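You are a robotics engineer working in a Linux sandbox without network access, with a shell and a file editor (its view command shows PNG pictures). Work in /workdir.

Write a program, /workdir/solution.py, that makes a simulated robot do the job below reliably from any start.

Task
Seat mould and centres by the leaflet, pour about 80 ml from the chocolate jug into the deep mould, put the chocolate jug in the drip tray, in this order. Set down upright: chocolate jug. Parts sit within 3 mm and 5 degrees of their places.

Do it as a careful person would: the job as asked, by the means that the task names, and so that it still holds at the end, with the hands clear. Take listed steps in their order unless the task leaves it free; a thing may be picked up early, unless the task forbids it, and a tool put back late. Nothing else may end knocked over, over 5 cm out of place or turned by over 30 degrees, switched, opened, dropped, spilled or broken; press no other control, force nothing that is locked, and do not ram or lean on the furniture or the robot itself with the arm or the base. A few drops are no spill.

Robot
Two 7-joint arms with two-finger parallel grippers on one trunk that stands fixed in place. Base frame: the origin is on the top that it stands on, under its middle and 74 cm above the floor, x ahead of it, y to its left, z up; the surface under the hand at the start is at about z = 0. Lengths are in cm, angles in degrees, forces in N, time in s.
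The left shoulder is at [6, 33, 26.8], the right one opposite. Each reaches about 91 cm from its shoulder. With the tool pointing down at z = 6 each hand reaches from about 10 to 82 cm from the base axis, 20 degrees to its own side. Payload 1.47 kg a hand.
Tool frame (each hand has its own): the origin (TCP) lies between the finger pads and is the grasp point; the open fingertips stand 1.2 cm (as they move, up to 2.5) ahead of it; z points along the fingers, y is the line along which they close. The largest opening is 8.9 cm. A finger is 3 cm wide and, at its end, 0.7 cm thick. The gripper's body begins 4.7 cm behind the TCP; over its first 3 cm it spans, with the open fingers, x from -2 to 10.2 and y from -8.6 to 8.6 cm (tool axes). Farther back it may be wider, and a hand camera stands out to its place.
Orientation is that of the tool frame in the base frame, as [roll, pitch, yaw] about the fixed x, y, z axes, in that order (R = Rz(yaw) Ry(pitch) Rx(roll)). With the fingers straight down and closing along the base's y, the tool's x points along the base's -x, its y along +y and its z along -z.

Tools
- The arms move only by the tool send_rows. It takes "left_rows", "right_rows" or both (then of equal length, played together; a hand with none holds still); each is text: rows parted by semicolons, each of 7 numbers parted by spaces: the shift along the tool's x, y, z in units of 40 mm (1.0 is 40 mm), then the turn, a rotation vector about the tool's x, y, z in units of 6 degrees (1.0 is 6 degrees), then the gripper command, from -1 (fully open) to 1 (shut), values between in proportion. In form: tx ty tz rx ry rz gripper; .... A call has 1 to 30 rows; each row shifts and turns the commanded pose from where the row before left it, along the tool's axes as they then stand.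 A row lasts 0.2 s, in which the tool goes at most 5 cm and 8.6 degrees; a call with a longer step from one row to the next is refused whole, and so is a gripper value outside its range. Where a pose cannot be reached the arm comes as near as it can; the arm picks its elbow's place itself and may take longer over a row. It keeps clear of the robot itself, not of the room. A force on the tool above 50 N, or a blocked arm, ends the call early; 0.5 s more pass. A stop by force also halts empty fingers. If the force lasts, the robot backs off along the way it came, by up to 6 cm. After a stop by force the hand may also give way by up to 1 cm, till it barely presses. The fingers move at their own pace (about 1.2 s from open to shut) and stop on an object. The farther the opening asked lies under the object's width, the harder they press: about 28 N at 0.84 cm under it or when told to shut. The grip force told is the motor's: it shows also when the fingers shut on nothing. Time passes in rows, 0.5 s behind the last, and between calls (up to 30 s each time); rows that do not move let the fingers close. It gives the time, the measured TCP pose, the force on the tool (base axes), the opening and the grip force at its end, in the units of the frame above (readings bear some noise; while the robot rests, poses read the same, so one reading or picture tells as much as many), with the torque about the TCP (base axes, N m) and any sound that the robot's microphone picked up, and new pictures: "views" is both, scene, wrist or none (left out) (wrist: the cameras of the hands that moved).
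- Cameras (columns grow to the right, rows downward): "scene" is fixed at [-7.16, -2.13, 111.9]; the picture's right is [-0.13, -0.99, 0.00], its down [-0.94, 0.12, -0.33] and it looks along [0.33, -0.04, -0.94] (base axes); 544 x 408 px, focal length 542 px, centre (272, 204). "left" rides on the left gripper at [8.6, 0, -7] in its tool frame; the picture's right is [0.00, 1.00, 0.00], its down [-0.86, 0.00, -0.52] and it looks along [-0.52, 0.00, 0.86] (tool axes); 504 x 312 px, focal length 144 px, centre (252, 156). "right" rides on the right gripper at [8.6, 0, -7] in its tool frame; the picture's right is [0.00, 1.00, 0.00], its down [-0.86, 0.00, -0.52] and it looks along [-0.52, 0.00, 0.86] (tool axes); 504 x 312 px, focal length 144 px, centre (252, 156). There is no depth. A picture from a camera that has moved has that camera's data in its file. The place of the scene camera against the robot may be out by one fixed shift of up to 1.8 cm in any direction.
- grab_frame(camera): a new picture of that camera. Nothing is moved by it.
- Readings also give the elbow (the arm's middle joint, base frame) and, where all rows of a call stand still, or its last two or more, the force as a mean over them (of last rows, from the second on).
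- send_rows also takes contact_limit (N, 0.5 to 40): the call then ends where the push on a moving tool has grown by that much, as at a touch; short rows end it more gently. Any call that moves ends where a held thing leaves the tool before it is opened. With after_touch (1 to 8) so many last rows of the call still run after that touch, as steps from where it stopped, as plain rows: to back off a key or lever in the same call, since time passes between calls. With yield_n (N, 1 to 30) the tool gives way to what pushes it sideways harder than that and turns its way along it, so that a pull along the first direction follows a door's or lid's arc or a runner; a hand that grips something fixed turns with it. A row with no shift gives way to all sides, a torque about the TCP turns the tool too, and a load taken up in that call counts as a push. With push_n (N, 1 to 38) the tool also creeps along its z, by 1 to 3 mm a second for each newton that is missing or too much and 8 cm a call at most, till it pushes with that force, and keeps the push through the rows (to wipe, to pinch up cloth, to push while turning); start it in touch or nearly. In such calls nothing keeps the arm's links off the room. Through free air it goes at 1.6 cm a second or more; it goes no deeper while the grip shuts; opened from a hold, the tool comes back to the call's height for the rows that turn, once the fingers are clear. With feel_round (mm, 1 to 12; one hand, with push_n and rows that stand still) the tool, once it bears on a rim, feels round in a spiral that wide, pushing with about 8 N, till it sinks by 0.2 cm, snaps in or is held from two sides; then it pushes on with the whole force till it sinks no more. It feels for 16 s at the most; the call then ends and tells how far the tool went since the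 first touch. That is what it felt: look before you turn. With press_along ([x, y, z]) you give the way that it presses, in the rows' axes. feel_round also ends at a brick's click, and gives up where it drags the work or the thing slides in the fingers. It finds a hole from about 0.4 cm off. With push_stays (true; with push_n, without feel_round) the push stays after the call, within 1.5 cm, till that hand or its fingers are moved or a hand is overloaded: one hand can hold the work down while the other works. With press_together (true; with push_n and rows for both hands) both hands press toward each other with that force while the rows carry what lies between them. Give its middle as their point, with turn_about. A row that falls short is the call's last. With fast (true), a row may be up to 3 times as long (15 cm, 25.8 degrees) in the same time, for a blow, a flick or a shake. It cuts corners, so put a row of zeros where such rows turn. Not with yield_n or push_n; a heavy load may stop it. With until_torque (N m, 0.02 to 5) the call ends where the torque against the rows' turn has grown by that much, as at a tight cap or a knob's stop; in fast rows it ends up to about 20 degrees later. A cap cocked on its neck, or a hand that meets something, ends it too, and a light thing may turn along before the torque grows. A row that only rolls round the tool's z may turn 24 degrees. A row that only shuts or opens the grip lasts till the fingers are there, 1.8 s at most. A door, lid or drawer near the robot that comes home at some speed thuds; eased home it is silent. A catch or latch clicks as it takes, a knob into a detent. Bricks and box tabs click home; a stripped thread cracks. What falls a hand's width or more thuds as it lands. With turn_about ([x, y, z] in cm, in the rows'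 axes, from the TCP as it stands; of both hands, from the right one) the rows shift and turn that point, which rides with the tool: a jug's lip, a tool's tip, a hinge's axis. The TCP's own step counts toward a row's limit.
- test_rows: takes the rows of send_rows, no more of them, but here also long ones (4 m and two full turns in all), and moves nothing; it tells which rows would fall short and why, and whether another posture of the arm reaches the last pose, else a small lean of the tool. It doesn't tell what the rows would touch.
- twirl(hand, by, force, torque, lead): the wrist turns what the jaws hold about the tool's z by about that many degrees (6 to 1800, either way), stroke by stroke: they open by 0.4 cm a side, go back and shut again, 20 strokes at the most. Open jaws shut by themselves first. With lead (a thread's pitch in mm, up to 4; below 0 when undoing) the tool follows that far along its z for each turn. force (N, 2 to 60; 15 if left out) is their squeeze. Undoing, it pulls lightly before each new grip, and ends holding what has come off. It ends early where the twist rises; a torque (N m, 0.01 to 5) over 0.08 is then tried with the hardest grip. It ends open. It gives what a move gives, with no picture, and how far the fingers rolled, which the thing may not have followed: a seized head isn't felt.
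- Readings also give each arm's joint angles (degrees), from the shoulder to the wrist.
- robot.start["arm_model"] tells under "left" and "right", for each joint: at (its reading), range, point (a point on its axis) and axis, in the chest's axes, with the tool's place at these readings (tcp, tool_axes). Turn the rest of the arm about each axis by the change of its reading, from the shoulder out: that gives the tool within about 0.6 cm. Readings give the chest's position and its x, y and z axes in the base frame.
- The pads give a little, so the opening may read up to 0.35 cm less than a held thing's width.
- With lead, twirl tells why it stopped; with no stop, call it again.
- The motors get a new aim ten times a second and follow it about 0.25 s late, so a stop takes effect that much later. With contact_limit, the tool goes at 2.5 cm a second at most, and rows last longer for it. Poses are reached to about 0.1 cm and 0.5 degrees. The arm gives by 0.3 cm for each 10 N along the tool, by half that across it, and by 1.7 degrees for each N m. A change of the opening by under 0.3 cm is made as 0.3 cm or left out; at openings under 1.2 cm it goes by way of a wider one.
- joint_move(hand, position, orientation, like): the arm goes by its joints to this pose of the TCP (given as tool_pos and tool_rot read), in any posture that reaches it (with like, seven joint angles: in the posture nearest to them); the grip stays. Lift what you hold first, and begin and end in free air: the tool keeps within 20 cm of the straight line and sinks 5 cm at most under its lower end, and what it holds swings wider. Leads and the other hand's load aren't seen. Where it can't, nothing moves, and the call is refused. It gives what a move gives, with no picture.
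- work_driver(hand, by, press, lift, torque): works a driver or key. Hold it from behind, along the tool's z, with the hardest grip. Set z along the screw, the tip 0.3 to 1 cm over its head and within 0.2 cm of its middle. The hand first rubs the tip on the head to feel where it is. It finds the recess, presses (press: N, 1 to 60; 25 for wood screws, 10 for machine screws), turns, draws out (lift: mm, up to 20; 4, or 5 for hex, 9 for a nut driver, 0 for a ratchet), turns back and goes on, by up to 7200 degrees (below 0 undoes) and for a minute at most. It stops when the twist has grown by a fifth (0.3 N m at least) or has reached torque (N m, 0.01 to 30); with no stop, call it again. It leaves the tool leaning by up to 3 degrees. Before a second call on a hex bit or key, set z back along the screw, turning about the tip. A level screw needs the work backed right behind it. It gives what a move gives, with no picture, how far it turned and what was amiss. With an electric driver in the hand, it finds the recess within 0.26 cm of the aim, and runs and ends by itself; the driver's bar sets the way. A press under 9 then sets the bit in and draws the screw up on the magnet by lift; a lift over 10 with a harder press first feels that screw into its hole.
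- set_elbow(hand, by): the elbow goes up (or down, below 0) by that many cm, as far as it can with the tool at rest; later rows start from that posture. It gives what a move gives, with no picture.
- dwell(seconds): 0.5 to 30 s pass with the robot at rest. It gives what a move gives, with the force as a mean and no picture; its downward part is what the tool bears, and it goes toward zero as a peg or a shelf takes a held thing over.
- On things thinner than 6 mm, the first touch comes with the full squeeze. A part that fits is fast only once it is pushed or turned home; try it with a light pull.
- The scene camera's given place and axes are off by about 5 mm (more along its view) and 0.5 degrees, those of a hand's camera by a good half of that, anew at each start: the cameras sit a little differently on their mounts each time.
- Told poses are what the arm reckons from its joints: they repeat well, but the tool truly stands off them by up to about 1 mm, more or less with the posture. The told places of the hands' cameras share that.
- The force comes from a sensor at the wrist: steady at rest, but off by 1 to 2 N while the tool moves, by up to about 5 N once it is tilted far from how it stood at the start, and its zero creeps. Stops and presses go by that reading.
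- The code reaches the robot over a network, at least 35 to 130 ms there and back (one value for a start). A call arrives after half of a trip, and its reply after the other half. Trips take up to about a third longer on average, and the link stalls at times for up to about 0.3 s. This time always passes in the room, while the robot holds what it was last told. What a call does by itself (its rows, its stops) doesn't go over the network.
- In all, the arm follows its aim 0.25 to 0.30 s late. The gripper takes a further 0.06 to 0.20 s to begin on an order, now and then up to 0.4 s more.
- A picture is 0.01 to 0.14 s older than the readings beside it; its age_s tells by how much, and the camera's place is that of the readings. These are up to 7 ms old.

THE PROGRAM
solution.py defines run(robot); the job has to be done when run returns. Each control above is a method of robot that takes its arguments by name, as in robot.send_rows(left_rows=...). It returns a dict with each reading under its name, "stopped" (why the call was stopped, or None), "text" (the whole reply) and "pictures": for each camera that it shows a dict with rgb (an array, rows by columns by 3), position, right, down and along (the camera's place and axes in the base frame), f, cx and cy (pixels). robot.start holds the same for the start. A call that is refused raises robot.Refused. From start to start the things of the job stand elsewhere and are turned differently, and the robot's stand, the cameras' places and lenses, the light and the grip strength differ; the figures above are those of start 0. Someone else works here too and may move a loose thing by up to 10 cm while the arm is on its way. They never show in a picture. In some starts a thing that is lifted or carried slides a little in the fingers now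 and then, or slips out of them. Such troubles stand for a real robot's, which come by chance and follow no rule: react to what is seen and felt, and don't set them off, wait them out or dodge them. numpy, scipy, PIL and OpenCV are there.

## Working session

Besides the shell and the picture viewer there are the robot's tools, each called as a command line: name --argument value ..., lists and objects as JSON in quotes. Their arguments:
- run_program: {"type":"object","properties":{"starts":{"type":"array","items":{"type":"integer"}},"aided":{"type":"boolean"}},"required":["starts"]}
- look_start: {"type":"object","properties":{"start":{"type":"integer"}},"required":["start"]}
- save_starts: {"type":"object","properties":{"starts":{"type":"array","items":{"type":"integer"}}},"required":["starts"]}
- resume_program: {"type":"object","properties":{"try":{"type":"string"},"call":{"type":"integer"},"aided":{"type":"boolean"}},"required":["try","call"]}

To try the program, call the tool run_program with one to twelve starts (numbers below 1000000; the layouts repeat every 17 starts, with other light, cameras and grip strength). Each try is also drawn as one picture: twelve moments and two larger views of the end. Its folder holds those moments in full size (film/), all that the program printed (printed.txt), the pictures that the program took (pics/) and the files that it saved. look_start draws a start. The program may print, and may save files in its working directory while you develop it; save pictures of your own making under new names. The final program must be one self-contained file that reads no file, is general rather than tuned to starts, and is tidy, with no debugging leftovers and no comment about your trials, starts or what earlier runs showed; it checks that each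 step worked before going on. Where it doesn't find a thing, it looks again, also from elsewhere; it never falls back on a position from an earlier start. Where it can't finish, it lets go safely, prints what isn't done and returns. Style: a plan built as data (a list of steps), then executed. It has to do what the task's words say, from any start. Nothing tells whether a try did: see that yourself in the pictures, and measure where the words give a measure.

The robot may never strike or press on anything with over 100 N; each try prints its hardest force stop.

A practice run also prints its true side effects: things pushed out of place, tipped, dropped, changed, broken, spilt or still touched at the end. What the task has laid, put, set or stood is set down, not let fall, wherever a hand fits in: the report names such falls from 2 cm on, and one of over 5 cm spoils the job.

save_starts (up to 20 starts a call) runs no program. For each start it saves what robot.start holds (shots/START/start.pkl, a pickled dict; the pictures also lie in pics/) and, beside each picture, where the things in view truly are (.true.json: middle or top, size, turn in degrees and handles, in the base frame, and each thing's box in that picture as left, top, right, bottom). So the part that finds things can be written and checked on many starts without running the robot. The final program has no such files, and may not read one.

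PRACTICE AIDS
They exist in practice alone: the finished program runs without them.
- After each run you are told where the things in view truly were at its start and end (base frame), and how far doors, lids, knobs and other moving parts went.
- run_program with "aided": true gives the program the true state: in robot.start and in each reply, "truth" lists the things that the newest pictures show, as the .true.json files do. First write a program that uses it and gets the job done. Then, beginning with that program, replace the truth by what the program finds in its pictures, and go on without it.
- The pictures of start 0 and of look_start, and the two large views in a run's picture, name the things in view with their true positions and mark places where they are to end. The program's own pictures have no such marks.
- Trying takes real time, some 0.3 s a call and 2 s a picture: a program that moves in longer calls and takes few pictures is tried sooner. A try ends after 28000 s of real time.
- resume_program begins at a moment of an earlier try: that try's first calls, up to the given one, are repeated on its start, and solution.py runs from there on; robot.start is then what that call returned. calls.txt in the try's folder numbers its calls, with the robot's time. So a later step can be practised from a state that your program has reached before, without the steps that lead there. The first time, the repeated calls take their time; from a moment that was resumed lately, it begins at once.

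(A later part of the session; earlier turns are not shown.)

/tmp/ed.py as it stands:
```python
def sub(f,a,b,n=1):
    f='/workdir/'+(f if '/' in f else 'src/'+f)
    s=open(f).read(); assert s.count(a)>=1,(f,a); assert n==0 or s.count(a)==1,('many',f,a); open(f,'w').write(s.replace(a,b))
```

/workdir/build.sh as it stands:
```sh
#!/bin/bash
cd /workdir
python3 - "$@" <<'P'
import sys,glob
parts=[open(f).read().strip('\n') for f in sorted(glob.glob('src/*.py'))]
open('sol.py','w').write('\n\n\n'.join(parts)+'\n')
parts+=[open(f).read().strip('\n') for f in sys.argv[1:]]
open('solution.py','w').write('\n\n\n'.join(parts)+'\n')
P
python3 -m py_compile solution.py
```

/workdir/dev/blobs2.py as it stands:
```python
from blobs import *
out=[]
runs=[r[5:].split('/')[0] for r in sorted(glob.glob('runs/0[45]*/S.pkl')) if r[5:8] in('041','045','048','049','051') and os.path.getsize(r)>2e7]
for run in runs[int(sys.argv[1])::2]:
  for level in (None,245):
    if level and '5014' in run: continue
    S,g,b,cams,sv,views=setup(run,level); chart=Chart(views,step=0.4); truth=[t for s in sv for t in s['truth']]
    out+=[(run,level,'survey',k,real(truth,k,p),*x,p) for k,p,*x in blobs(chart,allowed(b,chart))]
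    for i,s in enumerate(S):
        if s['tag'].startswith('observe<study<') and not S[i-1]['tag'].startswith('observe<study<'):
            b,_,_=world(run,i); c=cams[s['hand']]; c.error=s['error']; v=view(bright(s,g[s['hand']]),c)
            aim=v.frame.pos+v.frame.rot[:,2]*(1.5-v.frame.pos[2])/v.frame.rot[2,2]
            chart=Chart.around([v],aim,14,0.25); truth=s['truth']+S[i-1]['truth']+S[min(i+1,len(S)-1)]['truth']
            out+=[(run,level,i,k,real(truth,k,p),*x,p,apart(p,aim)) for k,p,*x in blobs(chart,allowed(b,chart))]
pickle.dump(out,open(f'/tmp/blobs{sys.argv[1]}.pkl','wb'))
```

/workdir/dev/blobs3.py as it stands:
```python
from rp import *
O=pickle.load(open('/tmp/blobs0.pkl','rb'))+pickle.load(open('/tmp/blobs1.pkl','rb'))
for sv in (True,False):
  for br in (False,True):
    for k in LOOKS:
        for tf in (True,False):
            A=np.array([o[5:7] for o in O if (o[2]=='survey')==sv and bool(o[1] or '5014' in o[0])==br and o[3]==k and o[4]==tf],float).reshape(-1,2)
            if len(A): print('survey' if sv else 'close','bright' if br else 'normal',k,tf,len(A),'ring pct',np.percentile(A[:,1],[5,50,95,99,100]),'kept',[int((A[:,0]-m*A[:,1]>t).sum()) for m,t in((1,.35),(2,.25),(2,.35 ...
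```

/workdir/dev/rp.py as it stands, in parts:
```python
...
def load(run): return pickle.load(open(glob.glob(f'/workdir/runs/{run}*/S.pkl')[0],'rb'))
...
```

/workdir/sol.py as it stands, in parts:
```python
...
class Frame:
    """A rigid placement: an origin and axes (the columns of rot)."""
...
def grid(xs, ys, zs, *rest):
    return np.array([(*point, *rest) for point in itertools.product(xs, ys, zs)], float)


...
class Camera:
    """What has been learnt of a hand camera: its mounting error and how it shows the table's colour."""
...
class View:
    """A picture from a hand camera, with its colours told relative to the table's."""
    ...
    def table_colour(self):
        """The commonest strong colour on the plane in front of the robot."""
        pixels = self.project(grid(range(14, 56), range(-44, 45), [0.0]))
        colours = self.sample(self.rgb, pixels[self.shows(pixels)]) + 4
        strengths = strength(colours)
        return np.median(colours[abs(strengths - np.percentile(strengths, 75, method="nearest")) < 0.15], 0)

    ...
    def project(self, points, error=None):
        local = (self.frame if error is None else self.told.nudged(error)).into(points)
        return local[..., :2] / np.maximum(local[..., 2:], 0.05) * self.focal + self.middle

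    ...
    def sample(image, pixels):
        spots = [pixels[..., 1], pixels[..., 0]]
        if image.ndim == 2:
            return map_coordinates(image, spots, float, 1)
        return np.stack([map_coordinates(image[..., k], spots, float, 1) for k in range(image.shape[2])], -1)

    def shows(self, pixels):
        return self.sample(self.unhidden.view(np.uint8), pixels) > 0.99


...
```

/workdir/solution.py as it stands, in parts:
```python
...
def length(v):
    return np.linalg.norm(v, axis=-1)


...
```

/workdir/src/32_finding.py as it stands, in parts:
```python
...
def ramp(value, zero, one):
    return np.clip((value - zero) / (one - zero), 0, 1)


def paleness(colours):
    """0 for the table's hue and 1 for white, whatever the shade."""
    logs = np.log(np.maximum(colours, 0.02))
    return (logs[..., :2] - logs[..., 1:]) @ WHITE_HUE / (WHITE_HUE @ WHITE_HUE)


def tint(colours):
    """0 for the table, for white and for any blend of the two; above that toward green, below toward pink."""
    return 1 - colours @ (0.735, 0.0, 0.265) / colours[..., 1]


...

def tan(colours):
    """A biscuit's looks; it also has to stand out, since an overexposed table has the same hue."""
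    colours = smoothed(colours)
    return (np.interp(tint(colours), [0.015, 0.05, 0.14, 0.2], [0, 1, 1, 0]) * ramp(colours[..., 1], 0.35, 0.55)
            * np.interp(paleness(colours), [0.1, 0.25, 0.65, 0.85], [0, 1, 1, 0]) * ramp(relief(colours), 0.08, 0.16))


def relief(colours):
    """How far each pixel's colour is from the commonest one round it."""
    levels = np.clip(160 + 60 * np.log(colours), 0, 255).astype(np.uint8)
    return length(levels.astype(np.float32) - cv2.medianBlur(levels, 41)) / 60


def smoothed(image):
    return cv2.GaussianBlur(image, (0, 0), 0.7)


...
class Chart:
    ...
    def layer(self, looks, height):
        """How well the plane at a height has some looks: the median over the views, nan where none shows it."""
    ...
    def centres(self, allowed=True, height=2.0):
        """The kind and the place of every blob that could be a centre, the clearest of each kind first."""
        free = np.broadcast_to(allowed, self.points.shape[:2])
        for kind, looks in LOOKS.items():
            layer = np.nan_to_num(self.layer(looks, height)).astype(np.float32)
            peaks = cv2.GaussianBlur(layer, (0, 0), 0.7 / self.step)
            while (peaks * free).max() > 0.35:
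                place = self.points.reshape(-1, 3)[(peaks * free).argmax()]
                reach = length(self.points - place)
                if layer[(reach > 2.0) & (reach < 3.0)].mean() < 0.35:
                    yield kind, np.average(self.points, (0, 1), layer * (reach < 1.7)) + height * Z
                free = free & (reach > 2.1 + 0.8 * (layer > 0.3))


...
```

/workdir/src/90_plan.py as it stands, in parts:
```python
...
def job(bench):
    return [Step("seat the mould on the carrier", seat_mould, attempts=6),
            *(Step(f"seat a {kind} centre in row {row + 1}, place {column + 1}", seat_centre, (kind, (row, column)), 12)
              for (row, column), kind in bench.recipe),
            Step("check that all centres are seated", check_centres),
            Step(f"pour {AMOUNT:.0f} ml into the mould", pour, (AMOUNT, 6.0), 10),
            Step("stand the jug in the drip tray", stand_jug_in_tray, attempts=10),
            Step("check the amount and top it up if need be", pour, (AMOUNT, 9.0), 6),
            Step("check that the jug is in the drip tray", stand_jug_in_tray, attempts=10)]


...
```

```bash
cd /workdir && ./py - <<'E'
from ed import sub
sub('32_finding.py','''def tan(colours):
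    """A biscuit's looks; it also has to stand out, since an overexposed table has the same hue."""
    colours = smoothed(colours)
    return (np.interp(tint(colours), [0.015, 0.05, 0.14, 0.2], [0, 1, 1, 0]) * ramp(colours[..., 1], 0.35, 0.55)
            * np.interp(paleness(colours), [0.1, 0.25, 0.65, 0.85], [0, 1, 1, 0]) * ramp(relief(colours), 0.08, 0.16))


def relief(colours):
    """How far each pixel's colour is from the commonest one round it."""
    levels = np.clip(160 + 60 * np.log(colours), 0, 255).astype(np.uint8)
    return length(levels.astype(np.float32) - cv2.medianBlur(levels, 41)) / 60
''','''def tan(colours):
    colours = smoothed(colours)
    return (np.interp(tint(colours), [0.015, 0.05, 0.14, 0.2], [0, 1, 1, 0]) * ramp(colours[..., 1], 0.35, 0.55)
            * np.interp(paleness(colours), [0.1, 0.25, 0.65, 0.85], [0, 1, 1, 0]))
''')
E
./build.sh; diff solution.py final_050.py && echo same; grep -n "\.centres(\|notice_centres\|doubts" src/*.py; cat src/55_handling.py; grep -n "def observe" -A32 src/40_arms.py
```

```text
same
src/50_bench.py:20:        self.seated, self.doubts, self.mould_in_doubt = {}, Counter(), False
src/50_bench.py:143:    def notice_centres(self, chart):
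src/50_bench.py:150:        blobs = list(chart.centres(allowed))
src/50_bench.py:170:                     if centre.name == kind and centre not in self.seated.values() and self.doubts[centre] < 2]
src/50_bench.py:172:                return min(loose, key=lambda centre: (self.doubts[centre], apart(centre.frame.pos, mould)))
src/50_bench.py:175:                self.doubts.clear()
src/50_bench.py:177:            self.notice_centres(Chart.around([view], view.frame.pos, 20, 0.3))
src/50_bench.py:189:            blobs = [blob for kind, blob in self.notice_centres(Chart.around([view], centre.frame.pos, 14, 0.25))
src/50_bench.py:213:            self.doubts[centre] += 1
src/50_bench.py:255:    bench.notice_centres(Chart(views, step=0.4))
# ---------------------------------------------------------------- handling any thing

CARRYING_HEIGHT = 4.2  # of a load's underside: just clear of the centres
JUG_CARRYING_HEIGHT = 2.6  # just clear of the tray, so that the jug goes round the mould
OPENINGS = {"mould": 5.6, "jug": FULL_OPENING, **dict.fromkeys(LOOKS, 3.4)}


def underside(thing, frame):
    return min(frame.out(part.skin(0.4))[:, 2].min() for part in thing.parts)


def holding_at(frame, hold):
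    """The pose in which a hand with some hold has its load at a frame."""
    return Pose.of(frame @ hold.inverse())


def aloft(arm, pose):
    """The pose straight above another in which the load is at carrying height."""
    height = JUG_CARRYING_HEIGHT if arm.has_jug else CARRYING_HEIGHT
    return pose.raised(max(height - underside(arm.held, pose.frame @ arm.hold), 1.5))


def check_grip(arm):
    if not arm.is_gripping():
        raise Setback(f"the {arm.held.name} is not in the {arm.hand} hand")


def lift(arm):
    arm.line(aloft(arm, arm.pose), GENTLE)
    check_grip(arm)


def bring(arm, pose):
    """Takes the load to carrying height above a pose."""
    arm.go(aloft(arm, pose), [pose], STEADY if arm.held.name in LOOKS else GENTLE)
    check_grip(arm)


def lower(arm, pose, force=4.0, leeway=0.8):
    """Lowers the load until it is borne, which has to be at about that pose."""
    light, height = arm.held.name in LOOKS, pose.frame.out(arm.hold.pos)[2]
    touched = arm.feel(pose.raised(-0.03 if light else -0.6), force)
    if arm.has_jug:
        arm.measure_jug()
    if arm.held.frame.pos[2] > height + leeway or not (touched or light):
        raise Setback(f"the {arm.held.name} did not come to rest where it should")


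def set_down(arm, pose):
    bring(arm, pose)
    lower(arm, pose, leeway=0.5 if arm.has_jug else 0.8)
    arm.let_go(OPENINGS[arm.held.name])
    arm.withdraw()


def resting_poses(bench, arm, thing, hold, pitch, clearance, twists):
    """A few poses in which a hand could set a thing down on a handy free place, the nearest first."""
    places = [place for place in bench.free_places(thing.frame.pos, clearance, thing)
              if 32 < apart(place, arm.model.shoulder) < 62]
    poses = (pose_with(hold.pos, place, arm.azimuth(place) + twist, pitch)
             for place, twist in itertools.product(places[:90:3], twists))
    poses = (pose.raised(-underside(thing, pose.frame @ hold)) for pose in poses)
    opening = OPENINGS[thing.name]
    roomy = (pose for pose in poses if arm.room([pose.frame], opening, (thing, TABLE)) > TRAVEL_ROOM)
    return list(itertools.islice((pose for pose in roomy if arm.toil(pose, opening, (thing,)) < 2.8), 16))


def handiest(bench, arm, poses):
    """The first of some poses to which the load can be carried without going high; untried ones come first."""
    poses = sorted(poses, key=lambda pose: bench.uses(arm, pose))
    low = (pose for ceiling in (12, 16) for pose in poses if arm.row_way(aloft(arm, pose), [pose], ceiling))
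    best = next(low, poses[0])
    bench.note_choice(arm, best)
    return best


def put_back(bench, arm):
    """Sets the load down where it came from; the jug rather right where it is, or else on a free place near by."""
    thing, poses = arm.held, []
    if arm.has_jug:
        arm.measure_jug()
        below = holding_at(Frame.level(at_height(thing.frame.pos, 0), thing.frame.yaw), arm.hold)
        if arm.room([below.frame], touching=(TABLE,)) > 1.2 and arm.toil(below, FULL_OPENING, (thing,), 0.3) < np.inf:
            poses.append(below)
        poses += resting_poses(bench, arm, thing, arm.hold, below.pitch, 7.5, (arm.twist(below), 0))
    arm.withdraw()
    set_down(arm, handiest(bench, arm, [*poses, holding_at(arm.origin, arm.hold)]))


def recover(bench):
    """After a setback: puts what is still held back where it came from and frees the hands."""
    for arm in bench.arms:
        thing = arm.held
        for _ in range(3):
            if arm.held and arm.is_gripping():
                with suppress(Setback):
                    put_back(bench, arm)
        if arm.held and arm.is_gripping():
            with suppress(Setback):
                arm.feel(arm.pose.raised(-underside(thing, thing.frame) - 0.3), 3.0)
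        with suppress(Setback):
            if arm.held:
                arm.let_go(OPENINGS[thing.name])
                rest = bench.floor(thing.frame.pos) + 1 if thing.name in LOOKS else 0.0
                thing.frame = Frame.level(at_height(thing.frame.pos, rest), thing.frame.yaw)
            arm.withdraw()
489:    def observe(self, point, distance, heading=None, pitch=10.0, arms=None):
490-        """Looks at a point from about that distance, heading and pitch; at pitch 10 straight from above."""
491-        options = []
492-        for arm, farther, turned, tipped in itertools.product(arms or self.arms, (0, 6, 14), range(-180, 180, 20),
493-                                                              (0, -15, 15, 30)):
494-            facing = turned + (arm.azimuth(point) if heading is None else heading)
495-            pose = pose_with(CAMERA_PLACE + (distance + farther) * SIGHT_LINE, point, facing, pitch + tipped)
496-            cost = farther / 3 + abs(tipped) / 10 + abs(turned) / (150 if heading is None else 40)
497-            options.append((cost + arm.unhandiness(point), arm, pose))
498-        feasible = ((arm, pose) for _, arm, pose in sorted(options, key=lambda option: option[0])
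499-                    if arm.room([pose.frame]) > TRAVEL_ROOM + 0.5 and arm.effort(pose) < 1.6)
500-        for arm, pose in itertools.islice(feasible, 6):
501-            with suppress(Blocked):
502-                arm.go(pose)
503-                return arm.look()
504-        raise Blocked(f"no hand can look at {np.round(point)}")
505-
506-    def uses(self, arm, pose):
507-        return self.chosen[choice(arm, pose)]
508-
509-    def note_choice(self, arm, pose):
510-        self.last_choice = choice(arm, pose)
511-        self.chosen[self.last_choice] += 1
512-
513-    def choose(self, options):
514-        """The cheapest of some (cost, arm, pose, ...); one that was chosen before counts as dearer each time."""
515-        options = [option for option in options if option[0] < np.inf and self.uses(*option[1:3]) < MOST_USES]
516-        if not options:
517-            return None
518-        best = min(options, key=lambda option: option[0] + 0.6 * self.uses(*option[1:3]))
519-        self.note_choice(*best[1:3])
520-        return best[1:]
521-
```

```bash
cd /workdir && ./py - <<'E'
from ed import sub
sub('32_finding.py','''        """The kind and the place of every blob that could be a centre, the clearest of each kind first."""''','''        """The kind and the place of every blob that stands out like a centre, the clearest of each kind first."""''')
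sub('32_finding.py','''                if layer[(reach > 2.0) & (reach < 3.0)].mean() < 0.35:''','''                if (peaks * free).max() - 2 * layer[(reach > 2.0) & (reach < 3.0)].mean() > 0.25:''')
sub('90_plan.py','(kind, (row, column)), 12)','(kind, (row, column)), 20)')
E
(./py dev/blobs2.py 0 & ./py dev/blobs2.py 1; wait) 2>&1 | tail; cp /tmp/blobs0.pkl /tmp/old0.pkl; cp /tmp/blobs1.pkl /tmp/old1.pkl; ./build.sh dev/log.py; (./py dev/blobs2.py 0 & ./py dev/blobs2.py 1; wait) 2>&1 | tail;  ./py dev/blobs3.py; ./py - <<'E'
from rp import *
L=lambda n:pickle.load(open(f'/tmp/{n}0.pkl','rb'))+pickle.load(open(f'/tmp/{n}1.pkl','rb'))
new={(o[:4],tuple(o[8].round(1))) for o in L('blobs')}
for o in L('old'):
    if o[4] and (o[:4],tuple(o[8].round(1))) not in new: print(o)
E
```

```text
survey normal marzipan True 128 ring pct [0.   0.   0.01 0.02 0.02] kept [128, 128, 128, 128]
survey normal marshmallow True 128 ring pct [0.   0.   0.07 0.11 0.13] kept [128, 128, 128, 128]
survey normal biscuit True 109 ring pct [0.   0.   0.02 0.02 0.06] kept [109, 109, 109, 109]
survey normal biscuit False 3 ring pct [0.05 0.05 0.05 0.05 0.05] kept [3, 3, 2, 2]
survey bright marzipan True 132 ring pct [0.   0.   0.01 0.02 0.03] kept [132, 132, 132, 132]
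survey bright marshmallow True 130 ring pct [0.   0.   0.08 0.13 0.16] kept [130, 130, 130, 130]
survey bright biscuit True 108 ring pct [0.   0.   0.04 0.09 0.09] kept [107, 108, 106, 106]
survey bright biscuit False 13 ring pct [0.03 0.1  0.24 0.25 0.25] kept [12, 13, 4, 3]
close normal marzipan True 595 ring pct [0.   0.   0.   0.04 0.2 ] kept [595, 594, 594, 593]
close normal marzipan False 2 ring pct [0. 0. 0. 0. 0.] kept [2, 2, 2, 2]
close normal marshmallow True 340 ring pct [0.   0.   0.04 0.13 0.15] kept [340, 340, 339, 338]
close normal marshmallow False 3 ring pct [0. 0. 0. 0. 0.] kept [3, 3, 3, 3]
close normal biscuit True 501 ring pct [0.   0.   0.02 0.08 0.18] kept [501, 501, 500, 498]
close bright marzipan True 607 ring pct [0.   0.   0.   0.04 0.2 ] kept [607, 606, 606, 605]
close bright marzipan False 5 ring pct [0. 0. 0. 0. 0.] kept [5, 5, 5, 5]
close bright marshmallow True 323 ring pct [0.   0.   0.06 0.15 0.16] kept [322, 323, 320, 319]
close bright marshmallow False 3 ring pct [0. 0. 0. 0. 0.] kept [3, 3, 3, 3]
close bright biscuit True 505 ring pct [0.   0.   0.02 0.06 0.18] kept [504, 505, 503, 503]
close bright biscuit False 165 ring pct [0.01 0.09 0.29 0.34 0.36] kept [160, 164, 113, 79]
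('041_start341', None, 38, 'marzipan', True, np.float32(0.8273139), np.float32(0.0056818184), np.float32(-0.44678712), array([36.42, 28.11,  2.  ]), 12.71730569953182)
('041_start341', 245, 38, 'marzipan', True, np.float32(0.8270525), np.float32(0.0056818184), np.float32(-0.45559585), array([36.42, 28.11,  2.  ]), 12.7166912456052)
('041_start347', None, 45, 'biscuit', True, np.float32(0.6915641), np.float32(0.029729687), np.float32(-0.45171982), array([38.81, 22.99,  2.  ]), 13.888241820179244)
('041_start347', None, 52, 'marshmallow', True, np.float32(0.8458482), np.float32(0.12726934), np.float32(0.20119494), array([27.44,  5.93,  2.  ]), 14.466343925889925)
('041_start350', None, 29, 'marshmallow', True, np.float32(0.8170902), np.float32(0.16586317), np.float32(0.13788909), array([25.73, 15.15,  2.  ]), 13.056682046291195)
('041_start350', None, 57, 'marshmallow', True, np.float32(0.84989524), np.float32(0.19678082), np.float32(0.1246416), array([26.6 , 15.37,  2.  ]), 10.383568901553485)
('041_start350', 245, 29, 'marshmallow', True, np.float32(0.8146696), np.float32(0.16484736), np.float32(0.13395536), array([25.68, 15.21,  2.  ]), 12.98035400551497)
('041_start350', 245, 57, 'marshmallow', True, np.float32(0.8314535), np.float32(0.2287206), np.float32(0.057840407), array([25.58, 12.84,  2.  ]), 13.104281759484577)
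('041_start350', 245, 57, 'marshmallow', True, np.float32(0.79686344), np.float32(0.20445748), np.float32(0.09555948), array([26.63, 15.55,  2.  ]), 10.204126505556243)
('045_start343', None, 46, 'marshmallow', True, np.float32(0.8496256), np.float32(0.08196853), np.float32(0.09698987), array([25.12,  5.43,  2.  ]), 17.099701734173923)
('045_start343', None, 59, 'marshmallow', True, np.float32(0.8464056), np.float32(0.05686888), np.float32(0.120408), array([25.03,  5.43,  2.  ]), 17.077364395515517)
('045_start343', None, 71, 'marshmallow', True, np.float32(0.7033524), np.float32(0.14890137), np.float32(-0.011672437), array([24.1 ,  3.64,  2.  ]), 13.976568402606388)
('045_start343', 245, 71, 'marshmallow', True, np.float32(0.6795914), np.float32(0.147304), np.float32(0.039457023), array([24.12,  3.63,  2.  ]), 13.978524063655126)
('045_start345', None, 28, 'marzipan', True, np.float32(0.81475985), np.float32(0.023140177), np.float32(0.48244527), array([31.26,  8.09,  2.  ]), 15.887545032615042)
('045_start345', 245, 28, 'marzipan', True, np.float32(0.8200721), np.float32(0.024180068), np.float32(0.48977068), array([31.26,  8.08,  2.  ]), 15.88669290430617)
('045_start350', None, 29, 'marshmallow', True, np.float32(0.86035365), np.float32(0.2009781), np.float32(0.17009717), array([27.63, 13.78,  2.  ]), 15.334549281640275)
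('045_start350', None, 57, 'marshmallow', True, np.float32(0.8785532), np.float32(0.19946471), np.float32(0.11712098), array([26.65, 15.41,  2.  ]), 10.352916474740411)
('045_start350', 245, 29, 'marshmallow', True, np.float32(0.8034799), np.float32(0.18544792), np.float32(0.13049471), array([25.57, 15.23,  2.  ]), 12.820902722903261)
('045_start350', 245, 57, 'marshmallow', True, np.float32(0.47110176), np.float32(0.20083591), np.float32(0.14583379), array([25.7 , 13.04,  2.  ]), 12.896402907440466)
('048_start348', None, 41, 'marzipan', True, np.float32(0.8473544), np.float32(0.06657293), np.float32(-0.4426856), array([28.36,  7.46,  2.  ]), 15.76479561570019)
('048_start348', 245, 41, 'marzipan', True, np.float32(0.8453403), np.float32(0.06441182), np.float32(-0.42810494), array([28.36,  7.47,  2.  ]), 15.768686393629876)
('048_start352', None, 73, 'marshmallow', True, np.float32(0.8689862), np.float32(0.0052880202), np.float32(0.18546206), array([42.01, 11.8 ,  2.  ]), 12.733689116898018)
('048_start352', None, 73, 'marshmallow', True, np.float32(0.85924935), np.float32(0.017669307), np.float32(0.17970693), array([42.74, 11.73,  2.  ]), 12.977307910173348)
('048_start357', None, 56, 'marzipan', True, np.float32(0.92286474), np.float32(0.026649961), np.float32(0.0836547), array([49.38, 37.28,  2.  ]), 17.517630957902426)
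('048_start357', None, 56, 'marzipan', True, np.float32(0.9182424), np.float32(0.0), np.float32(0.2848496), array([49.03, 37.93,  2.  ]), 17.70934938227605)
('048_start357', None, 56, 'biscuit', True, np.float32(0.59933686), np.float32(0.0), np.float32(0.3505746), array([42.38, 37.61,  2.  ]), 13.492923082506035)
('048_start357', None, 61, 'marzipan', True, np.float32(0.81396544), np.float32(0.0), np.float32(-0.43801427), array([49.47, 22.57,  2.  ]), 14.275115499550937)
('048_start357', 245, 56, 'marzipan', True, np.float32(0.9231826), np.float32(0.026743498), np.float32(0.08033401), array([49.38, 37.28,  2.  ]), 17.517415763702907)
('048_start357', 245, 56, 'marzipan', True, np.float32(0.91861796), np.float32(0.0), np.float32(0.28919166), array([49.03, 37.93,  2.  ]), 17.707969798268643)
('048_start357', 245, 56, 'biscuit', True, np.float32(0.58576417), np.float32(0.0), np.float32(0.3497725), array([42.39, 37.62,  2.  ]), 13.50484764548873)
('048_start357', 245, 61, 'marzipan', True, np.float32(0.8089523), np.float32(0.0), np.float32(-0.43492347), array([49.48, 22.57,  2.  ]), 14.281446403757286)
('049_start5002', None, 31, 'biscuit', True, np.float32(0.4160828), np.float32(0.1036409), np.float32(-0.37208503), array([42.81, 39.42,  2.  ]), 16.175909976749512)
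('049_start5002', 245, 31, 'biscuit', True, np.float32(0.36861032), np.float32(0.096424095), np.float32(-0.36869848), array([42.81, 39.41,  2.  ]), 16.163772257082236)
('049_start5004', None, 41, 'marzipan', True, np.float32(0.8279654), np.float32(0.0), np.float32(0.36846977), array([36.71,  6.93,  2.  ]), 17.284372188252892)
('049_start5004', 245, 41, 'marzipan', True, np.float32(0.82806796), np.float32(0.0), np.float32(0.3707369), array([36.71,  6.93,  2.  ]), 17.28326387891381)
('049_start5004', 245, 53, 'marshmallow', True, np.float32(0.6642943), np.float32(0.13176052), np.float32(0.21627033), array([ 22.45, -10.29,   2.  ]), 14.395603701779578)
('049_start5006', None, 26, 'biscuit', True, np.float32(0.7685421), np.float32(0.0), np.float32(0.42163226), array([33.24,  9.43,  2.  ]), 13.180264731186835)
('049_start5006', None, 41, 'marzipan', True, np.float32(0.8513008), np.float32(0.03724149), np.float32(-0.43300152), array([28.56,  7.58,  2.  ]), 16.092511092807936)
('049_start5006', None, 41, 'marzipan', True, np.float32(0.822406), np.float32(0.09335587), np.float32(-0.42296958), array([28.78,  7.11,  2.  ]), 15.956151617371367)
('049_start5006', 245, 41, 'marzipan', True, np.float32(0.8490356), np.float32(0.035351984), np.float32(-0.4219519), array([28.57,  7.58,  2.  ]), 16.092176867315843)
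('049_start5006', 245, 41, 'marzipan', True, np.float32(0.8204314), np.float32(0.09092545), np.float32(-0.41289717), array([28.78,  7.11,  2.  ]), 15.956009947328296)
('049_start5008', None, 57, 'marshmallow', True, np.float32(0.8077075), np.float32(0.15856564), np.float32(0.18079692), array([26.48, 15.14,  2.  ]), 10.656206664281013)
('049_start5008', 245, 57, 'marshmallow', True, np.float32(0.78771895), np.float32(0.15280446), np.float32(0.19230175), array([26.48, 15.16,  2.  ]), 10.633395872247702)
('051_start5017', None, 80, 'marshmallow', True, np.float32(0.84673905), np.float32(0.014977886), np.float32(0.18603045), array([35.55,  3.91,  2.  ]), 18.05387593032464)
('051_start5017', 245, 80, 'marshmallow', True, np.float32(0.84188205), np.float32(0.046054248), np.float32(0.20354432), array([35.59,  3.9 ,  2.  ]), 18.031257869559806)
('041_start342', None, 61, 'marzipan', True, np.float32(0.8616285), np.float32(0.0052478453), np.float32(0.448215), array([48.12, 45.58,  2.  ]), 15.241792946347095)
('041_start342', 245, 61, 'marzipan', True, np.float32(0.8624336), np.float32(0.005218807), np.float32(0.45443797), array([48.12, 45.58,  2.  ]), 15.241856241166598)
('041_start354', None, 43, 'marzipan', True, np.float32(0.78337777), np.float32(0.006885499), np.float32(-0.45143157), array([36.6 , 29.56,  2.  ]), 12.390443574043378)
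('041_start354', None, 56, 'marzipan', True, np.float32(0.6466076), np.float32(0.08764184), np.float32(-0.34145916), array([36.82, 30.29,  2.  ]), 13.02992399424639)
('041_start354', None, 67, 'marshmallow', True, np.float32(0.8228938), np.float32(0.16346872), np.float32(0.1976856), array([32.12,  2.75,  2.  ]), 15.312597181489362)
('041_start354', None, 89, 'marshmallow', True, np.float32(0.62079704), np.float32(0.14413497), np.float32(0.10296112), array([22.59, -4.07,  2.  ]), 13.805804378414221)
('041_start354', 245, 43, 'marzipan', True, np.float32(0.78705496), np.float32(0.007123725), np.float32(-0.4596796), array([36.73, 29.75,  2.  ]), 12.505589208491282)
('041_start354', 245, 56, 'marzipan', True, np.float32(0.64494634), np.float32(0.08194633), np.float32(-0.35215944), array([36.82, 30.28,  2.  ]), 13.025452319737203)
('041_start354', 245, 67, 'marshmallow', True, np.float32(0.8205671), np.float32(0.16965862), np.float32(0.20079148), array([32.12,  2.75,  2.  ]), 15.305230066122785)
('041_start354', 245, 89, 'marshmallow', True, np.float32(0.6220168), np.float32(0.14579245), np.float32(0.11242199), array([22.58, -4.08,  2.  ]), 13.815394520467853)
('041_start356', None, 23, 'marzipan', True, np.float32(0.77659905), np.float32(0.15108654), np.float32(0.4953998), array([45.02, 25.97,  2.  ]), 16.34788765749761)
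('041_start356', None, 90, 'marzipan', True, np.float32(0.80675626), np.float32(0.17031491), np.float32(0.5536344), array([40.51,  8.47,  2.  ]), 17.01660369336721)
('041_start356', None, 105, 'marzipan', True, np.float32(0.77603084), np.float32(0.0), np.float32(0.2986374), array([44.61, 24.42,  2.  ]), 15.196818864855652)
('041_start356', 245, 23, 'marzipan', True, np.float32(0.7780859), np.float32(0.15372537), np.float32(0.51699144), array([45.02, 25.96,  2.  ]), 16.34846163984842)
('041_start356', 245, 90, 'marzipan', True, np.float32(0.80930305), np.float32(0.172102), np.float32(0.57156694), array([40.51,  8.47,  2.  ]), 17.019050227079287)
('041_start356', 245, 105, 'marzipan', True, np.float32(0.77775973), np.float32(0.0), np.float32(0.29295754), array([44.61, 24.42,  2.  ]), 15.194345434751146)
('045_start344', None, 26, 'marshmallow', True, np.float32(0.88838804), np.float32(0.0), np.float32(0.81771207), array([30.83, 36.62,  2.  ]), 15.182344543897715)
('045_start344', 245, 26, 'marshmallow', True, np.float32(0.8907746), np.float32(0.0), np.float32(0.84838027), array([30.82, 36.62,  2.  ]), 15.179988371128113)
('045_start346', None, 49, 'marzipan', True, np.float32(0.8212214), np.float32(0.0), np.float32(0.40014437), array([36.48,  7.03,  2.  ]), 17.323445986212903)
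('045_start356', None, 29, 'marzipan', True, np.float32(0.8394485), np.float32(0.042218104), np.float32(0.4838031), array([39.35, 10.02,  2.  ]), 15.339921433954938)
('045_start356', None, 61, 'marzipan', True, np.float32(0.81022274), np.float32(0.17453071), np.float32(0.54780823), array([40.54,  8.46,  2.  ]), 17.01075221986229)
('045_start356', None, 76, 'marzipan', True, np.float32(0.7943438), np.float32(0.0), np.float32(0.32718867), array([44.69, 24.57,  2.  ]), 15.395169327871054)
('045_start356', 245, 29, 'marzipan', True, np.float32(0.84167904), np.float32(0.042445827), np.float32(0.4953344), array([39.35, 10.02,  2.  ]), 15.335119843638678)
('045_start356', 245, 61, 'marzipan', True, np.float32(0.8130194), np.float32(0.1763354), np.float32(0.5668072), array([40.54,  8.46,  2.  ]), 17.014242888957344)
('045_start356', 245, 76, 'marzipan', True, np.float32(0.7949998), np.float32(0.0), np.float32(0.32867414), array([44.69, 24.57,  2.  ]), 15.392767435506448)
('048_start351', None, 73, 'marzipan', True, np.float32(0.77090526), np.float32(0.1145352), np.float32(0.47250485), array([48.92, 43.76,  2.  ]), 17.25087159504131)
('048_start351', 245, 73, 'marzipan', True, np.float32(0.7726251), np.float32(0.11728034), np.float32(0.49391836), array([48.92, 43.77,  2.  ]), 17.251548339084955)
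('048_start353', None, 44, 'marshmallow', True, np.float32(0.8618577), np.float32(0.2199507), np.float32(0.14186144), array([38.55, 13.57,  2.  ]), 16.74051787104004)
('048_start353', 245, 44, 'marshmallow', True, np.float32(0.8639441), np.float32(0.2306366), np.float32(0.15195924), array([38.57, 13.56,  2.  ]), 16.759327298627532)
('048_start362', None, 35, 'marshmallow', True, np.float32(0.8496465), np.float32(0.008190119), np.float32(0.7722546), array([11.3 , 10.78,  2.  ]), 12.478540888655973)
('048_start362', 245, 28, 'marzipan', True, np.float32(0.82208544), np.float32(0.017337823), np.float32(0.4702098), array([31.03,  8.34,  2.  ]), 15.823940857425915)
('048_start362', 245, 35, 'marshmallow', True, np.float32(0.84968096), np.float32(0.008087228), np.float32(0.7900536), array([11.3 , 10.78,  2.  ]), 12.478250375534572)
('049_start5001', None, 64, 'marshmallow', True, np.float32(0.81008434), np.float32(0.1845139), np.float32(0.06911224), array([25.45,  5.66,  2.  ]), 16.228568647640238)
('049_start5003', None, 50, 'marzipan', True, np.float32(0.8186283), np.float32(0.022598745), np.float32(0.47765777), array([30.92,  8.81,  2.  ]), 12.991251727507958)
('049_start5003', 245, 50, 'marzipan', True, np.float32(0.82432777), np.float32(0.023915391), np.float32(0.4884475), array([30.91,  8.81,  2.  ]), 12.981137627062687)
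('049_start5005', None, 41, 'marshmallow', True, np.float32(0.81843746), np.float32(0.0), np.float32(-0.11604202), array([25.67, 34.9 ,  2.  ]), 12.340935589959699)
('049_start5005', 245, 55, 'marshmallow', True, np.float32(0.8333888), np.float32(0.14317264), np.float32(0.16914976), array([27.67,  5.41,  2.  ]), 13.777453176130672)
('049_start5007', 245, 43, 'marshmallow', True, np.float32(0.82716954), np.float32(0.03579108), np.float32(0.12288731), array([30.43,  3.85,  2.  ]), 16.624997028807975)
('049_start5009', 245, 'survey', 'biscuit', True, np.float32(0.737454), np.float32(0.20741384), np.float32(-0.08608806), array([29.06, 42.02,  2.  ]))
('051_start5014', None, 70, 'marshmallow', True, np.float32(0.8559632), np.float32(0.20049159), np.float32(0.14763433), array([35.27, -1.6 ,  2.  ]), 17.19203514301182)
('051_start5014', None, 86, 'marzipan', True, np.float32(0.796994), np.float32(0.005242417), np.float32(0.33490345), array([44.12, 24.56,  2.  ]), 15.12451471702105)
```

save_starts --starts '[7000,7001,7002,7003,7004,7005,7006,7007,7008,7009,7010,7011,7012,7013,7014,7015,7016,7017,7018,7019]'

```text
shots/7000: start.pkl, pics/000_scene.true.json, pics/000_right.true.json, pics/000_left.true.json
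shots/7001: start.pkl, pics/000_scene.true.json, pics/000_right.true.json, pics/000_left.true.json
shots/7002: start.pkl, pics/000_scene.true.json, pics/000_right.true.json, pics/000_left.true.json
shots/7003: start.pkl, pics/000_scene.true.json, pics/000_right.true.json, pics/000_left.true.json
shots/7004: start.pkl, pics/000_scene.true.json, pics/000_right.true.json, pics/000_left.true.json
shots/7005: start.pkl, pics/000_scene.true.json, pics/000_right.true.json, pics/000_left.true.json
shots/7006: start.pkl, pics/000_scene.true.json, pics/000_right.true.json, pics/000_left.true.json
shots/7007: start.pkl, pics/000_scene.true.json, pics/000_right.true.json, pics/000_left.true.json
shots/7008: start.pkl, pics/000_scene.true.json, pics/000_right.true.json, pics/000_left.true.json
shots/7009: start.pkl, pics/000_scene.true.json, pics/000_right.true.json, pics/000_left.true.json
shots/7010: start.pkl, pics/000_scene.true.json, pics/000_right.true.json, pics/000_left.true.json
shots/7011: start.pkl, pics/000_scene.true.json, pics/000_right.true.json, pics/000_left.true.json
shots/7012: start.pkl, pics/000_scene.true.json, pics/000_right.true.json, pics/000_left.true.json
shots/7013: start.pkl, pics/000_scene.true.json, pics/000_right.true.json, pics/000_left.true.json
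shots/7014: start.pkl, pics/000_scene.true.json, pics/000_right.true.json, pics/000_left.true.json
shots/7015: start.pkl, pics/000_scene.true.json, pics/000_right.true.json, pics/000_left.true.json
shots/7016: start.pkl, pics/000_scene.true.json, pics/000_right.true.json, pics/000_left.true.json
shots/7017: start.pkl, pics/000_scene.true.json, pics/000_right.true.json, pics/000_left.true.json
shots/7018: start.pkl, pics/000_scene.true.json, pics/000_right.true.json, pics/000_left.true.json
shots/7019: start.pkl, pics/000_scene.true.json, pics/000_right.true.json, pics/000_left.true.json
```

save_starts --starts '[7020,7021,7022,7023,7024,7025,7026,7027,7028,7029,7030,7031,7032,7033,7034,7035,7036,7037,7038,7039]'

```text
shots/7020: start.pkl, pics/000_scene.true.json, pics/000_right.true.json, pics/000_left.true.json
shots/7021: start.pkl, pics/000_scene.true.json, pics/000_right.true.json, pics/000_left.true.json
shots/7022: start.pkl, pics/000_scene.true.json, pics/000_right.true.json, pics/000_left.true.json
shots/7023: start.pkl, pics/000_scene.true.json, pics/000_right.true.json, pics/000_left.true.json
shots/7024: start.pkl, pics/000_scene.true.json, pics/000_right.true.json, pics/000_left.true.json
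shots/7025: start.pkl, pics/000_scene.true.json, pics/000_right.true.json, pics/000_left.true.json
shots/7026: start.pkl, pics/000_scene.true.json, pics/000_right.true.json, pics/000_left.true.json
shots/7027: start.pkl, pics/000_scene.true.json, pics/000_right.true.json, pics/000_left.true.json
shots/7028: start.pkl, pics/000_scene.true.json, pics/000_right.true.json, pics/000_left.true.json
shots/7029: start.pkl, pics/000_scene.true.json, pics/000_right.true.json, pics/000_left.true.json
shots/7030: start.pkl, pics/000_scene.true.json, pics/000_right.true.json, pics/000_left.true.json
shots/7031: start.pkl, pics/000_scene.true.json, pics/000_right.true.json, pics/000_left.true.json
shots/7032: start.pkl, pics/000_scene.true.json, pics/000_right.true.json, pics/000_left.true.json
shots/7033: start.pkl, pics/000_scene.true.json, pics/000_right.true.json, pics/000_left.true.json
shots/7034: start.pkl, pics/000_scene.true.json, pics/000_right.true.json, pics/000_left.true.json
shots/7035: start.pkl, pics/000_scene.true.json, pics/000_right.true.json, pics/000_left.true.json
shots/7036: start.pkl, pics/000_scene.true.json, pics/000_right.true.json, pics/000_left.true.json
shots/7037: start.pkl, pics/000_scene.true.json, pics/000_right.true.json, pics/000_left.true.json
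shots/7038: start.pkl, pics/000_scene.true.json, pics/000_right.true.json, pics/000_left.true.json
shots/7039: start.pkl, pics/000_scene.true.json, pics/000_right.true.json, pics/000_left.true.json
```

save_starts --starts '[7040,7041,7042,7043,7044,7045,7046,7047,7048,7049,7050,7051,7052,7053,7054,7055,7056,7057,7058,7059]'

```text
shots/7040: start.pkl, pics/000_scene.true.json, pics/000_right.true.json, pics/000_left.true.json
shots/7041: start.pkl, pics/000_scene.true.json, pics/000_right.true.json, pics/000_left.true.json
shots/7042: start.pkl, pics/000_scene.true.json, pics/000_right.true.json, pics/000_left.true.json
shots/7043: start.pkl, pics/000_scene.true.json, pics/000_right.true.json, pics/000_left.true.json
shots/7044: start.pkl, pics/000_scene.true.json, pics/000_right.true.json, pics/000_left.true.json
shots/7045: start.pkl, pics/000_scene.true.json, pics/000_right.true.json, pics/000_left.true.json
shots/7046: start.pkl, pics/000_scene.true.json, pics/000_right.true.json, pics/000_left.true.json
shots/7047: start.pkl, pics/000_scene.true.json, pics/000_right.true.json, pics/000_left.true.json
shots/7048: start.pkl, pics/000_scene.true.json, pics/000_right.true.json, pics/000_left.true.json
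shots/7049: start.pkl, pics/000_scene.true.json, pics/000_right.true.json, pics/000_left.true.json
shots/7050: start.pkl, pics/000_scene.true.json, pics/000_right.true.json, pics/000_left.true.json
shots/7051: start.pkl, pics/000_scene.true.json, pics/000_right.true.json, pics/000_left.true.json
shots/7052: start.pkl, pics/000_scene.true.json, pics/000_right.true.json, pics/000_left.true.json
shots/7053: start.pkl, pics/000_scene.true.json, pics/000_right.true.json, pics/000_left.true.json
shots/7054: start.pkl, pics/000_scene.true.json, pics/000_right.true.json, pics/000_left.true.json
shots/7055: start.pkl, pics/000_scene.true.json, pics/000_right.true.json, pics/000_left.true.json
shots/7056: start.pkl, pics/000_scene.true.json, pics/000_right.true.json, pics/000_left.true.json
shots/7057: start.pkl, pics/000_scene.true.json, pics/000_right.true.json, pics/000_left.true.json
shots/7058: start.pkl, pics/000_scene.true.json, pics/000_right.true.json, pics/000_left.true.json
shots/7059: start.pkl, pics/000_scene.true.json, pics/000_right.true.json, pics/000_left.true.json
```

save_starts --starts '[7060,7061,7062,7063,7064,7065,7066,7067,7068,7069,7070,7071,7072,7073,7074,7075,7076,7077,7078,7079]'

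```text
shots/7060: start.pkl, pics/000_scene.true.json, pics/000_right.true.json, pics/000_left.true.json
shots/7061: start.pkl, pics/000_scene.true.json, pics/000_right.true.json, pics/000_left.true.json
shots/7062: start.pkl, pics/000_scene.true.json, pics/000_right.true.json, pics/000_left.true.json
shots/7063: start.pkl, pics/000_scene.true.json, pics/000_right.true.json, pics/000_left.true.json
shots/7064: start.pkl, pics/000_scene.true.json, pics/000_right.true.json, pics/000_left.true.json
shots/7065: start.pkl, pics/000_scene.true.json, pics/000_right.true.json, pics/000_left.true.json
shots/7066: start.pkl, pics/000_scene.true.json, pics/000_right.true.json, pics/000_left.true.json
shots/7067: start.pkl, pics/000_scene.true.json, pics/000_right.true.json, pics/000_left.true.json
shots/7068: start.pkl, pics/000_scene.true.json, pics/000_right.true.json, pics/000_left.true.json
shots/7069: start.pkl, pics/000_scene.true.json, pics/000_right.true.json, pics/000_left.true.json
shots/7070: start.pkl, pics/000_scene.true.json, pics/000_right.true.json, pics/000_left.true.json
shots/7071: start.pkl, pics/000_scene.true.json, pics/000_right.true.json, pics/000_left.true.json
shots/7072: start.pkl, pics/000_scene.true.json, pics/000_right.true.json, pics/000_left.true.json
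shots/7073: start.pkl, pics/000_scene.true.json, pics/000_right.true.json, pics/000_left.true.json
shots/7074: start.pkl, pics/000_scene.true.json, pics/000_right.true.json, pics/000_left.true.json
shots/7075: start.pkl, pics/000_scene.true.json, pics/000_right.true.json, pics/000_left.true.json
shots/7076: start.pkl, pics/000_scene.true.json, pics/000_right.true.json, pics/000_left.true.json
shots/7077: start.pkl, pics/000_scene.true.json, pics/000_right.true.json, pics/000_left.true.json
shots/7078: start.pkl, pics/000_scene.true.json, pics/000_right.true.json, pics/000_left.true.json
shots/7079: start.pkl, pics/000_scene.true.json, pics/000_right.true.json, pics/000_left.true.json
```

save_starts --starts '[7080,7081,7082,7083,7084,7085,7086,7087,7088,7089,7090,7091,7092,7093,7094,7095,7096,7097,7098,7099]'

```text
shots/7080: start.pkl, pics/000_scene.true.json, pics/000_right.true.json, pics/000_left.true.json
shots/7081: start.pkl, pics/000_scene.true.json, pics/000_right.true.json, pics/000_left.true.json
shots/7082: start.pkl, pics/000_scene.true.json, pics/000_right.true.json, pics/000_left.true.json
shots/7083: start.pkl, pics/000_scene.true.json, pics/000_right.true.json, pics/000_left.true.json
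shots/7084: start.pkl, pics/000_scene.true.json, pics/000_right.true.json, pics/000_left.true.json
shots/7085: start.pkl, pics/000_scene.true.json, pics/000_right.true.json, pics/000_left.true.json
shots/7086: start.pkl, pics/000_scene.true.json, pics/000_right.true.json, pics/000_left.true.json
shots/7087: start.pkl, pics/000_scene.true.json, pics/000_right.true.json, pics/000_left.true.json
shots/7088: start.pkl, pics/000_scene.true.json, pics/000_right.true.json, pics/000_left.true.json
shots/7089: start.pkl, pics/000_scene.true.json, pics/000_right.true.json, pics/000_left.true.json
shots/7090: start.pkl, pics/000_scene.true.json, pics/000_right.true.json, pics/000_left.true.json
shots/7091: start.pkl, pics/000_scene.true.json, pics/000_right.true.json, pics/000_left.true.json
shots/7092: start.pkl, pics/000_scene.true.json, pics/000_right.true.json, pics/000_left.true.json
shots/7093: start.pkl, pics/000_scene.true.json, pics/000_right.true.json, pics/000_left.true.json
shots/7094: start.pkl, pics/000_scene.true.json, pics/000_right.true.json, pics/000_left.true.json
shots/7095: start.pkl, pics/000_scene.true.json, pics/000_right.true.json, pics/000_left.true.json
shots/7096: start.pkl, pics/000_scene.true.json, pics/000_right.true.json, pics/000_left.true.json
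shots/7097: start.pkl, pics/000_scene.true.json, pics/000_right.true.json, pics/000_left.true.json
shots/7098: start.pkl, pics/000_scene.true.json, pics/000_right.true.json, pics/000_left.true.json
shots/7099: start.pkl, pics/000_scene.true.json, pics/000_right.true.json, pics/000_left.true.json
```

save_starts --starts '[7100,7101,7102,7103,7104,7105,7106,7107,7108,7109,7110,7111,7112,7113,7114,7115,7116,7117,7118,7119]'

```text
shots/7100: start.pkl, pics/000_scene.true.json, pics/000_right.true.json, pics/000_left.true.json
shots/7101: start.pkl, pics/000_scene.true.json, pics/000_right.true.json, pics/000_left.true.json
shots/7102: start.pkl, pics/000_scene.true.json, pics/000_right.true.json, pics/000_left.true.json
shots/7103: start.pkl, pics/000_scene.true.json, pics/000_right.true.json, pics/000_left.true.json
shots/7104: start.pkl, pics/000_scene.true.json, pics/000_right.true.json, pics/000_left.true.json
shots/7105: start.pkl, pics/000_scene.true.json, pics/000_right.true.json, pics/000_left.true.json
shots/7106: start.pkl, pics/000_scene.true.json, pics/000_right.true.json, pics/000_left.true.json
shots/7107: start.pkl, pics/000_scene.true.json, pics/000_right.true.json, pics/000_left.true.json
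shots/7108: start.pkl, pics/000_scene.true.json, pics/000_right.true.json, pics/000_left.true.json
shots/7109: start.pkl, pics/000_scene.true.json, pics/000_right.true.json, pics/000_left.true.json
shots/7110: start.pkl, pics/000_scene.true.json, pics/000_right.true.json, pics/000_left.true.json
shots/7111: start.pkl, pics/000_scene.true.json, pics/000_right.true.json, pics/000_left.true.json
shots/7112: start.pkl, pics/000_scene.true.json, pics/000_right.true.json, pics/000_left.true.json
shots/7113: start.pkl, pics/000_scene.true.json, pics/000_right.true.json, pics/000_left.true.json
shots/7114: start.pkl, pics/000_scene.true.json, pics/000_right.true.json, pics/000_left.true.json
shots/7115: start.pkl, pics/000_scene.true.json, pics/000_right.true.json, pics/000_left.true.json
shots/7116: start.pkl, pics/000_scene.true.json, pics/000_right.true.json, pics/000_left.true.json
shots/7117: start.pkl, pics/000_scene.true.json, pics/000_right.true.json, pics/000_left.true.json
shots/7118: start.pkl, pics/000_scene.true.json, pics/000_right.true.json, pics/000_left.true.json
shots/7119: start.pkl, pics/000_scene.true.json, pics/000_right.true.json, pics/000_left.true.json
```

```bash
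cd /workdir && cat > dev/cams.py <<'E'
from rp import *
R=[]
for d in sorted(glob.glob('shots/7*')):
    st=pickle.load(open(d+'/start.pkl','rb'))
    for h in('left','right'):
        p=st['pictures'][h]; F=Frame(np.array(st[h+'_tool_pos']),Rotation.from_euler('xyz',st[h+'_tool_rot'],degrees=True).as_matrix())
        v=View(p,Camera(),F,8.9); t=v.table_colour(); g=p['rgb'][...,1].astype('f4')
        px=v.project(grid(range(14,56),range(-44,45),[0.])); px=px[v.shows(px)]; hp=g-cv2.GaussianBlur(g,(0,0),1.5)
        noise=np.median(abs(v.sample(hp,px.round())))*1.48/t[1]
        gr=lambda s:np.percentile(np.hypot(*np.gradient(cv2.GaussianBlur(g,(0,0),s))),99.7)
        R.append((int(d[6:]),h,t[0],t[0]/t[1],t[1]/t[2],noise*100,gr(.5)/gr(2),(v.sample(p['rgb'][...,0],px)>250).mean(),p['f']))
for k,n in enumerate(['R','R/G','G/B','noise','sharp','clip','f'],2):
    o=sorted(R,key=lambda r:r[k]); f=lambda r:f"{r[0]}{r[1][0]}({r[0]%17}):{r[k]:.2f}"
    print(n,'low',*map(f,o[:4]),'| med %.2f |'%o[len(o)//2][k],*map(f,o[-5:]))
E
./py dev/cams.py
```

```text
R low 7023r(2):119.18 7061l(6):119.67 7025l(4):121.44 7002l(15):122.60 | med 159.86 | 7020l(16):191.57 7094r(5):198.70 7110r(4):201.23 7r(7):205.93 7026r(5):212.15
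R/G low 7098r(9):1.43 7029l(8):1.44 7115r(9):1.45 7043l(5):1.46 | med 1.57 | 7072l(0):1.67 7007l(3):1.67 7003l(16):1.68 7036l(15):1.68 7006l(2):1.68
G/B low 7046l(8):1.63 7114l(8):1.83 7029l(8):1.84 7094l(5):1.87 | med 2.11 | 7009r(5):2.30 7007l(3):2.30 7003l(16):2.32 7097r(8):2.32 7057l(2):2.32
noise low 7090r(1):0.99 7074r(2):1.00 7036l(15):1.01 7077r(5):1.03 | med 1.70 | 7031r(10):3.09 7083l(11):3.09 7041l(3):3.15 7007r(3):3.37 7002l(15):3.38
sharp low 7113r(7):1.76 7068l(13):1.78 7065r(10):1.80 7085r(13):1.81 | med 2.39 | 7079r(7):3.21 7053r(15):3.22 7083l(11):3.29 7094l(5):3.34 7029l(8):3.44
clip low 7000l(13):0.00 7000r(13):0.00 7001l(14):0.00 7001r(14):0.00 | med 0.00 | 7094l(5):0.04 7r(7):0.06 7094r(5):0.08 7046l(8):0.10 7026r(5):0.15
f low 7l(7):143.50 7r(7):143.50 7000l(13):143.50 7000r(13):143.50 | med 143.50 | 7117r(11):143.50 7118l(12):143.50 7118r(12):143.50 7119l(13):143.50 7119r(13):143.50
```

```bash
cd /workdir
./build.sh dev/log.py
```

```text
(no output)
```

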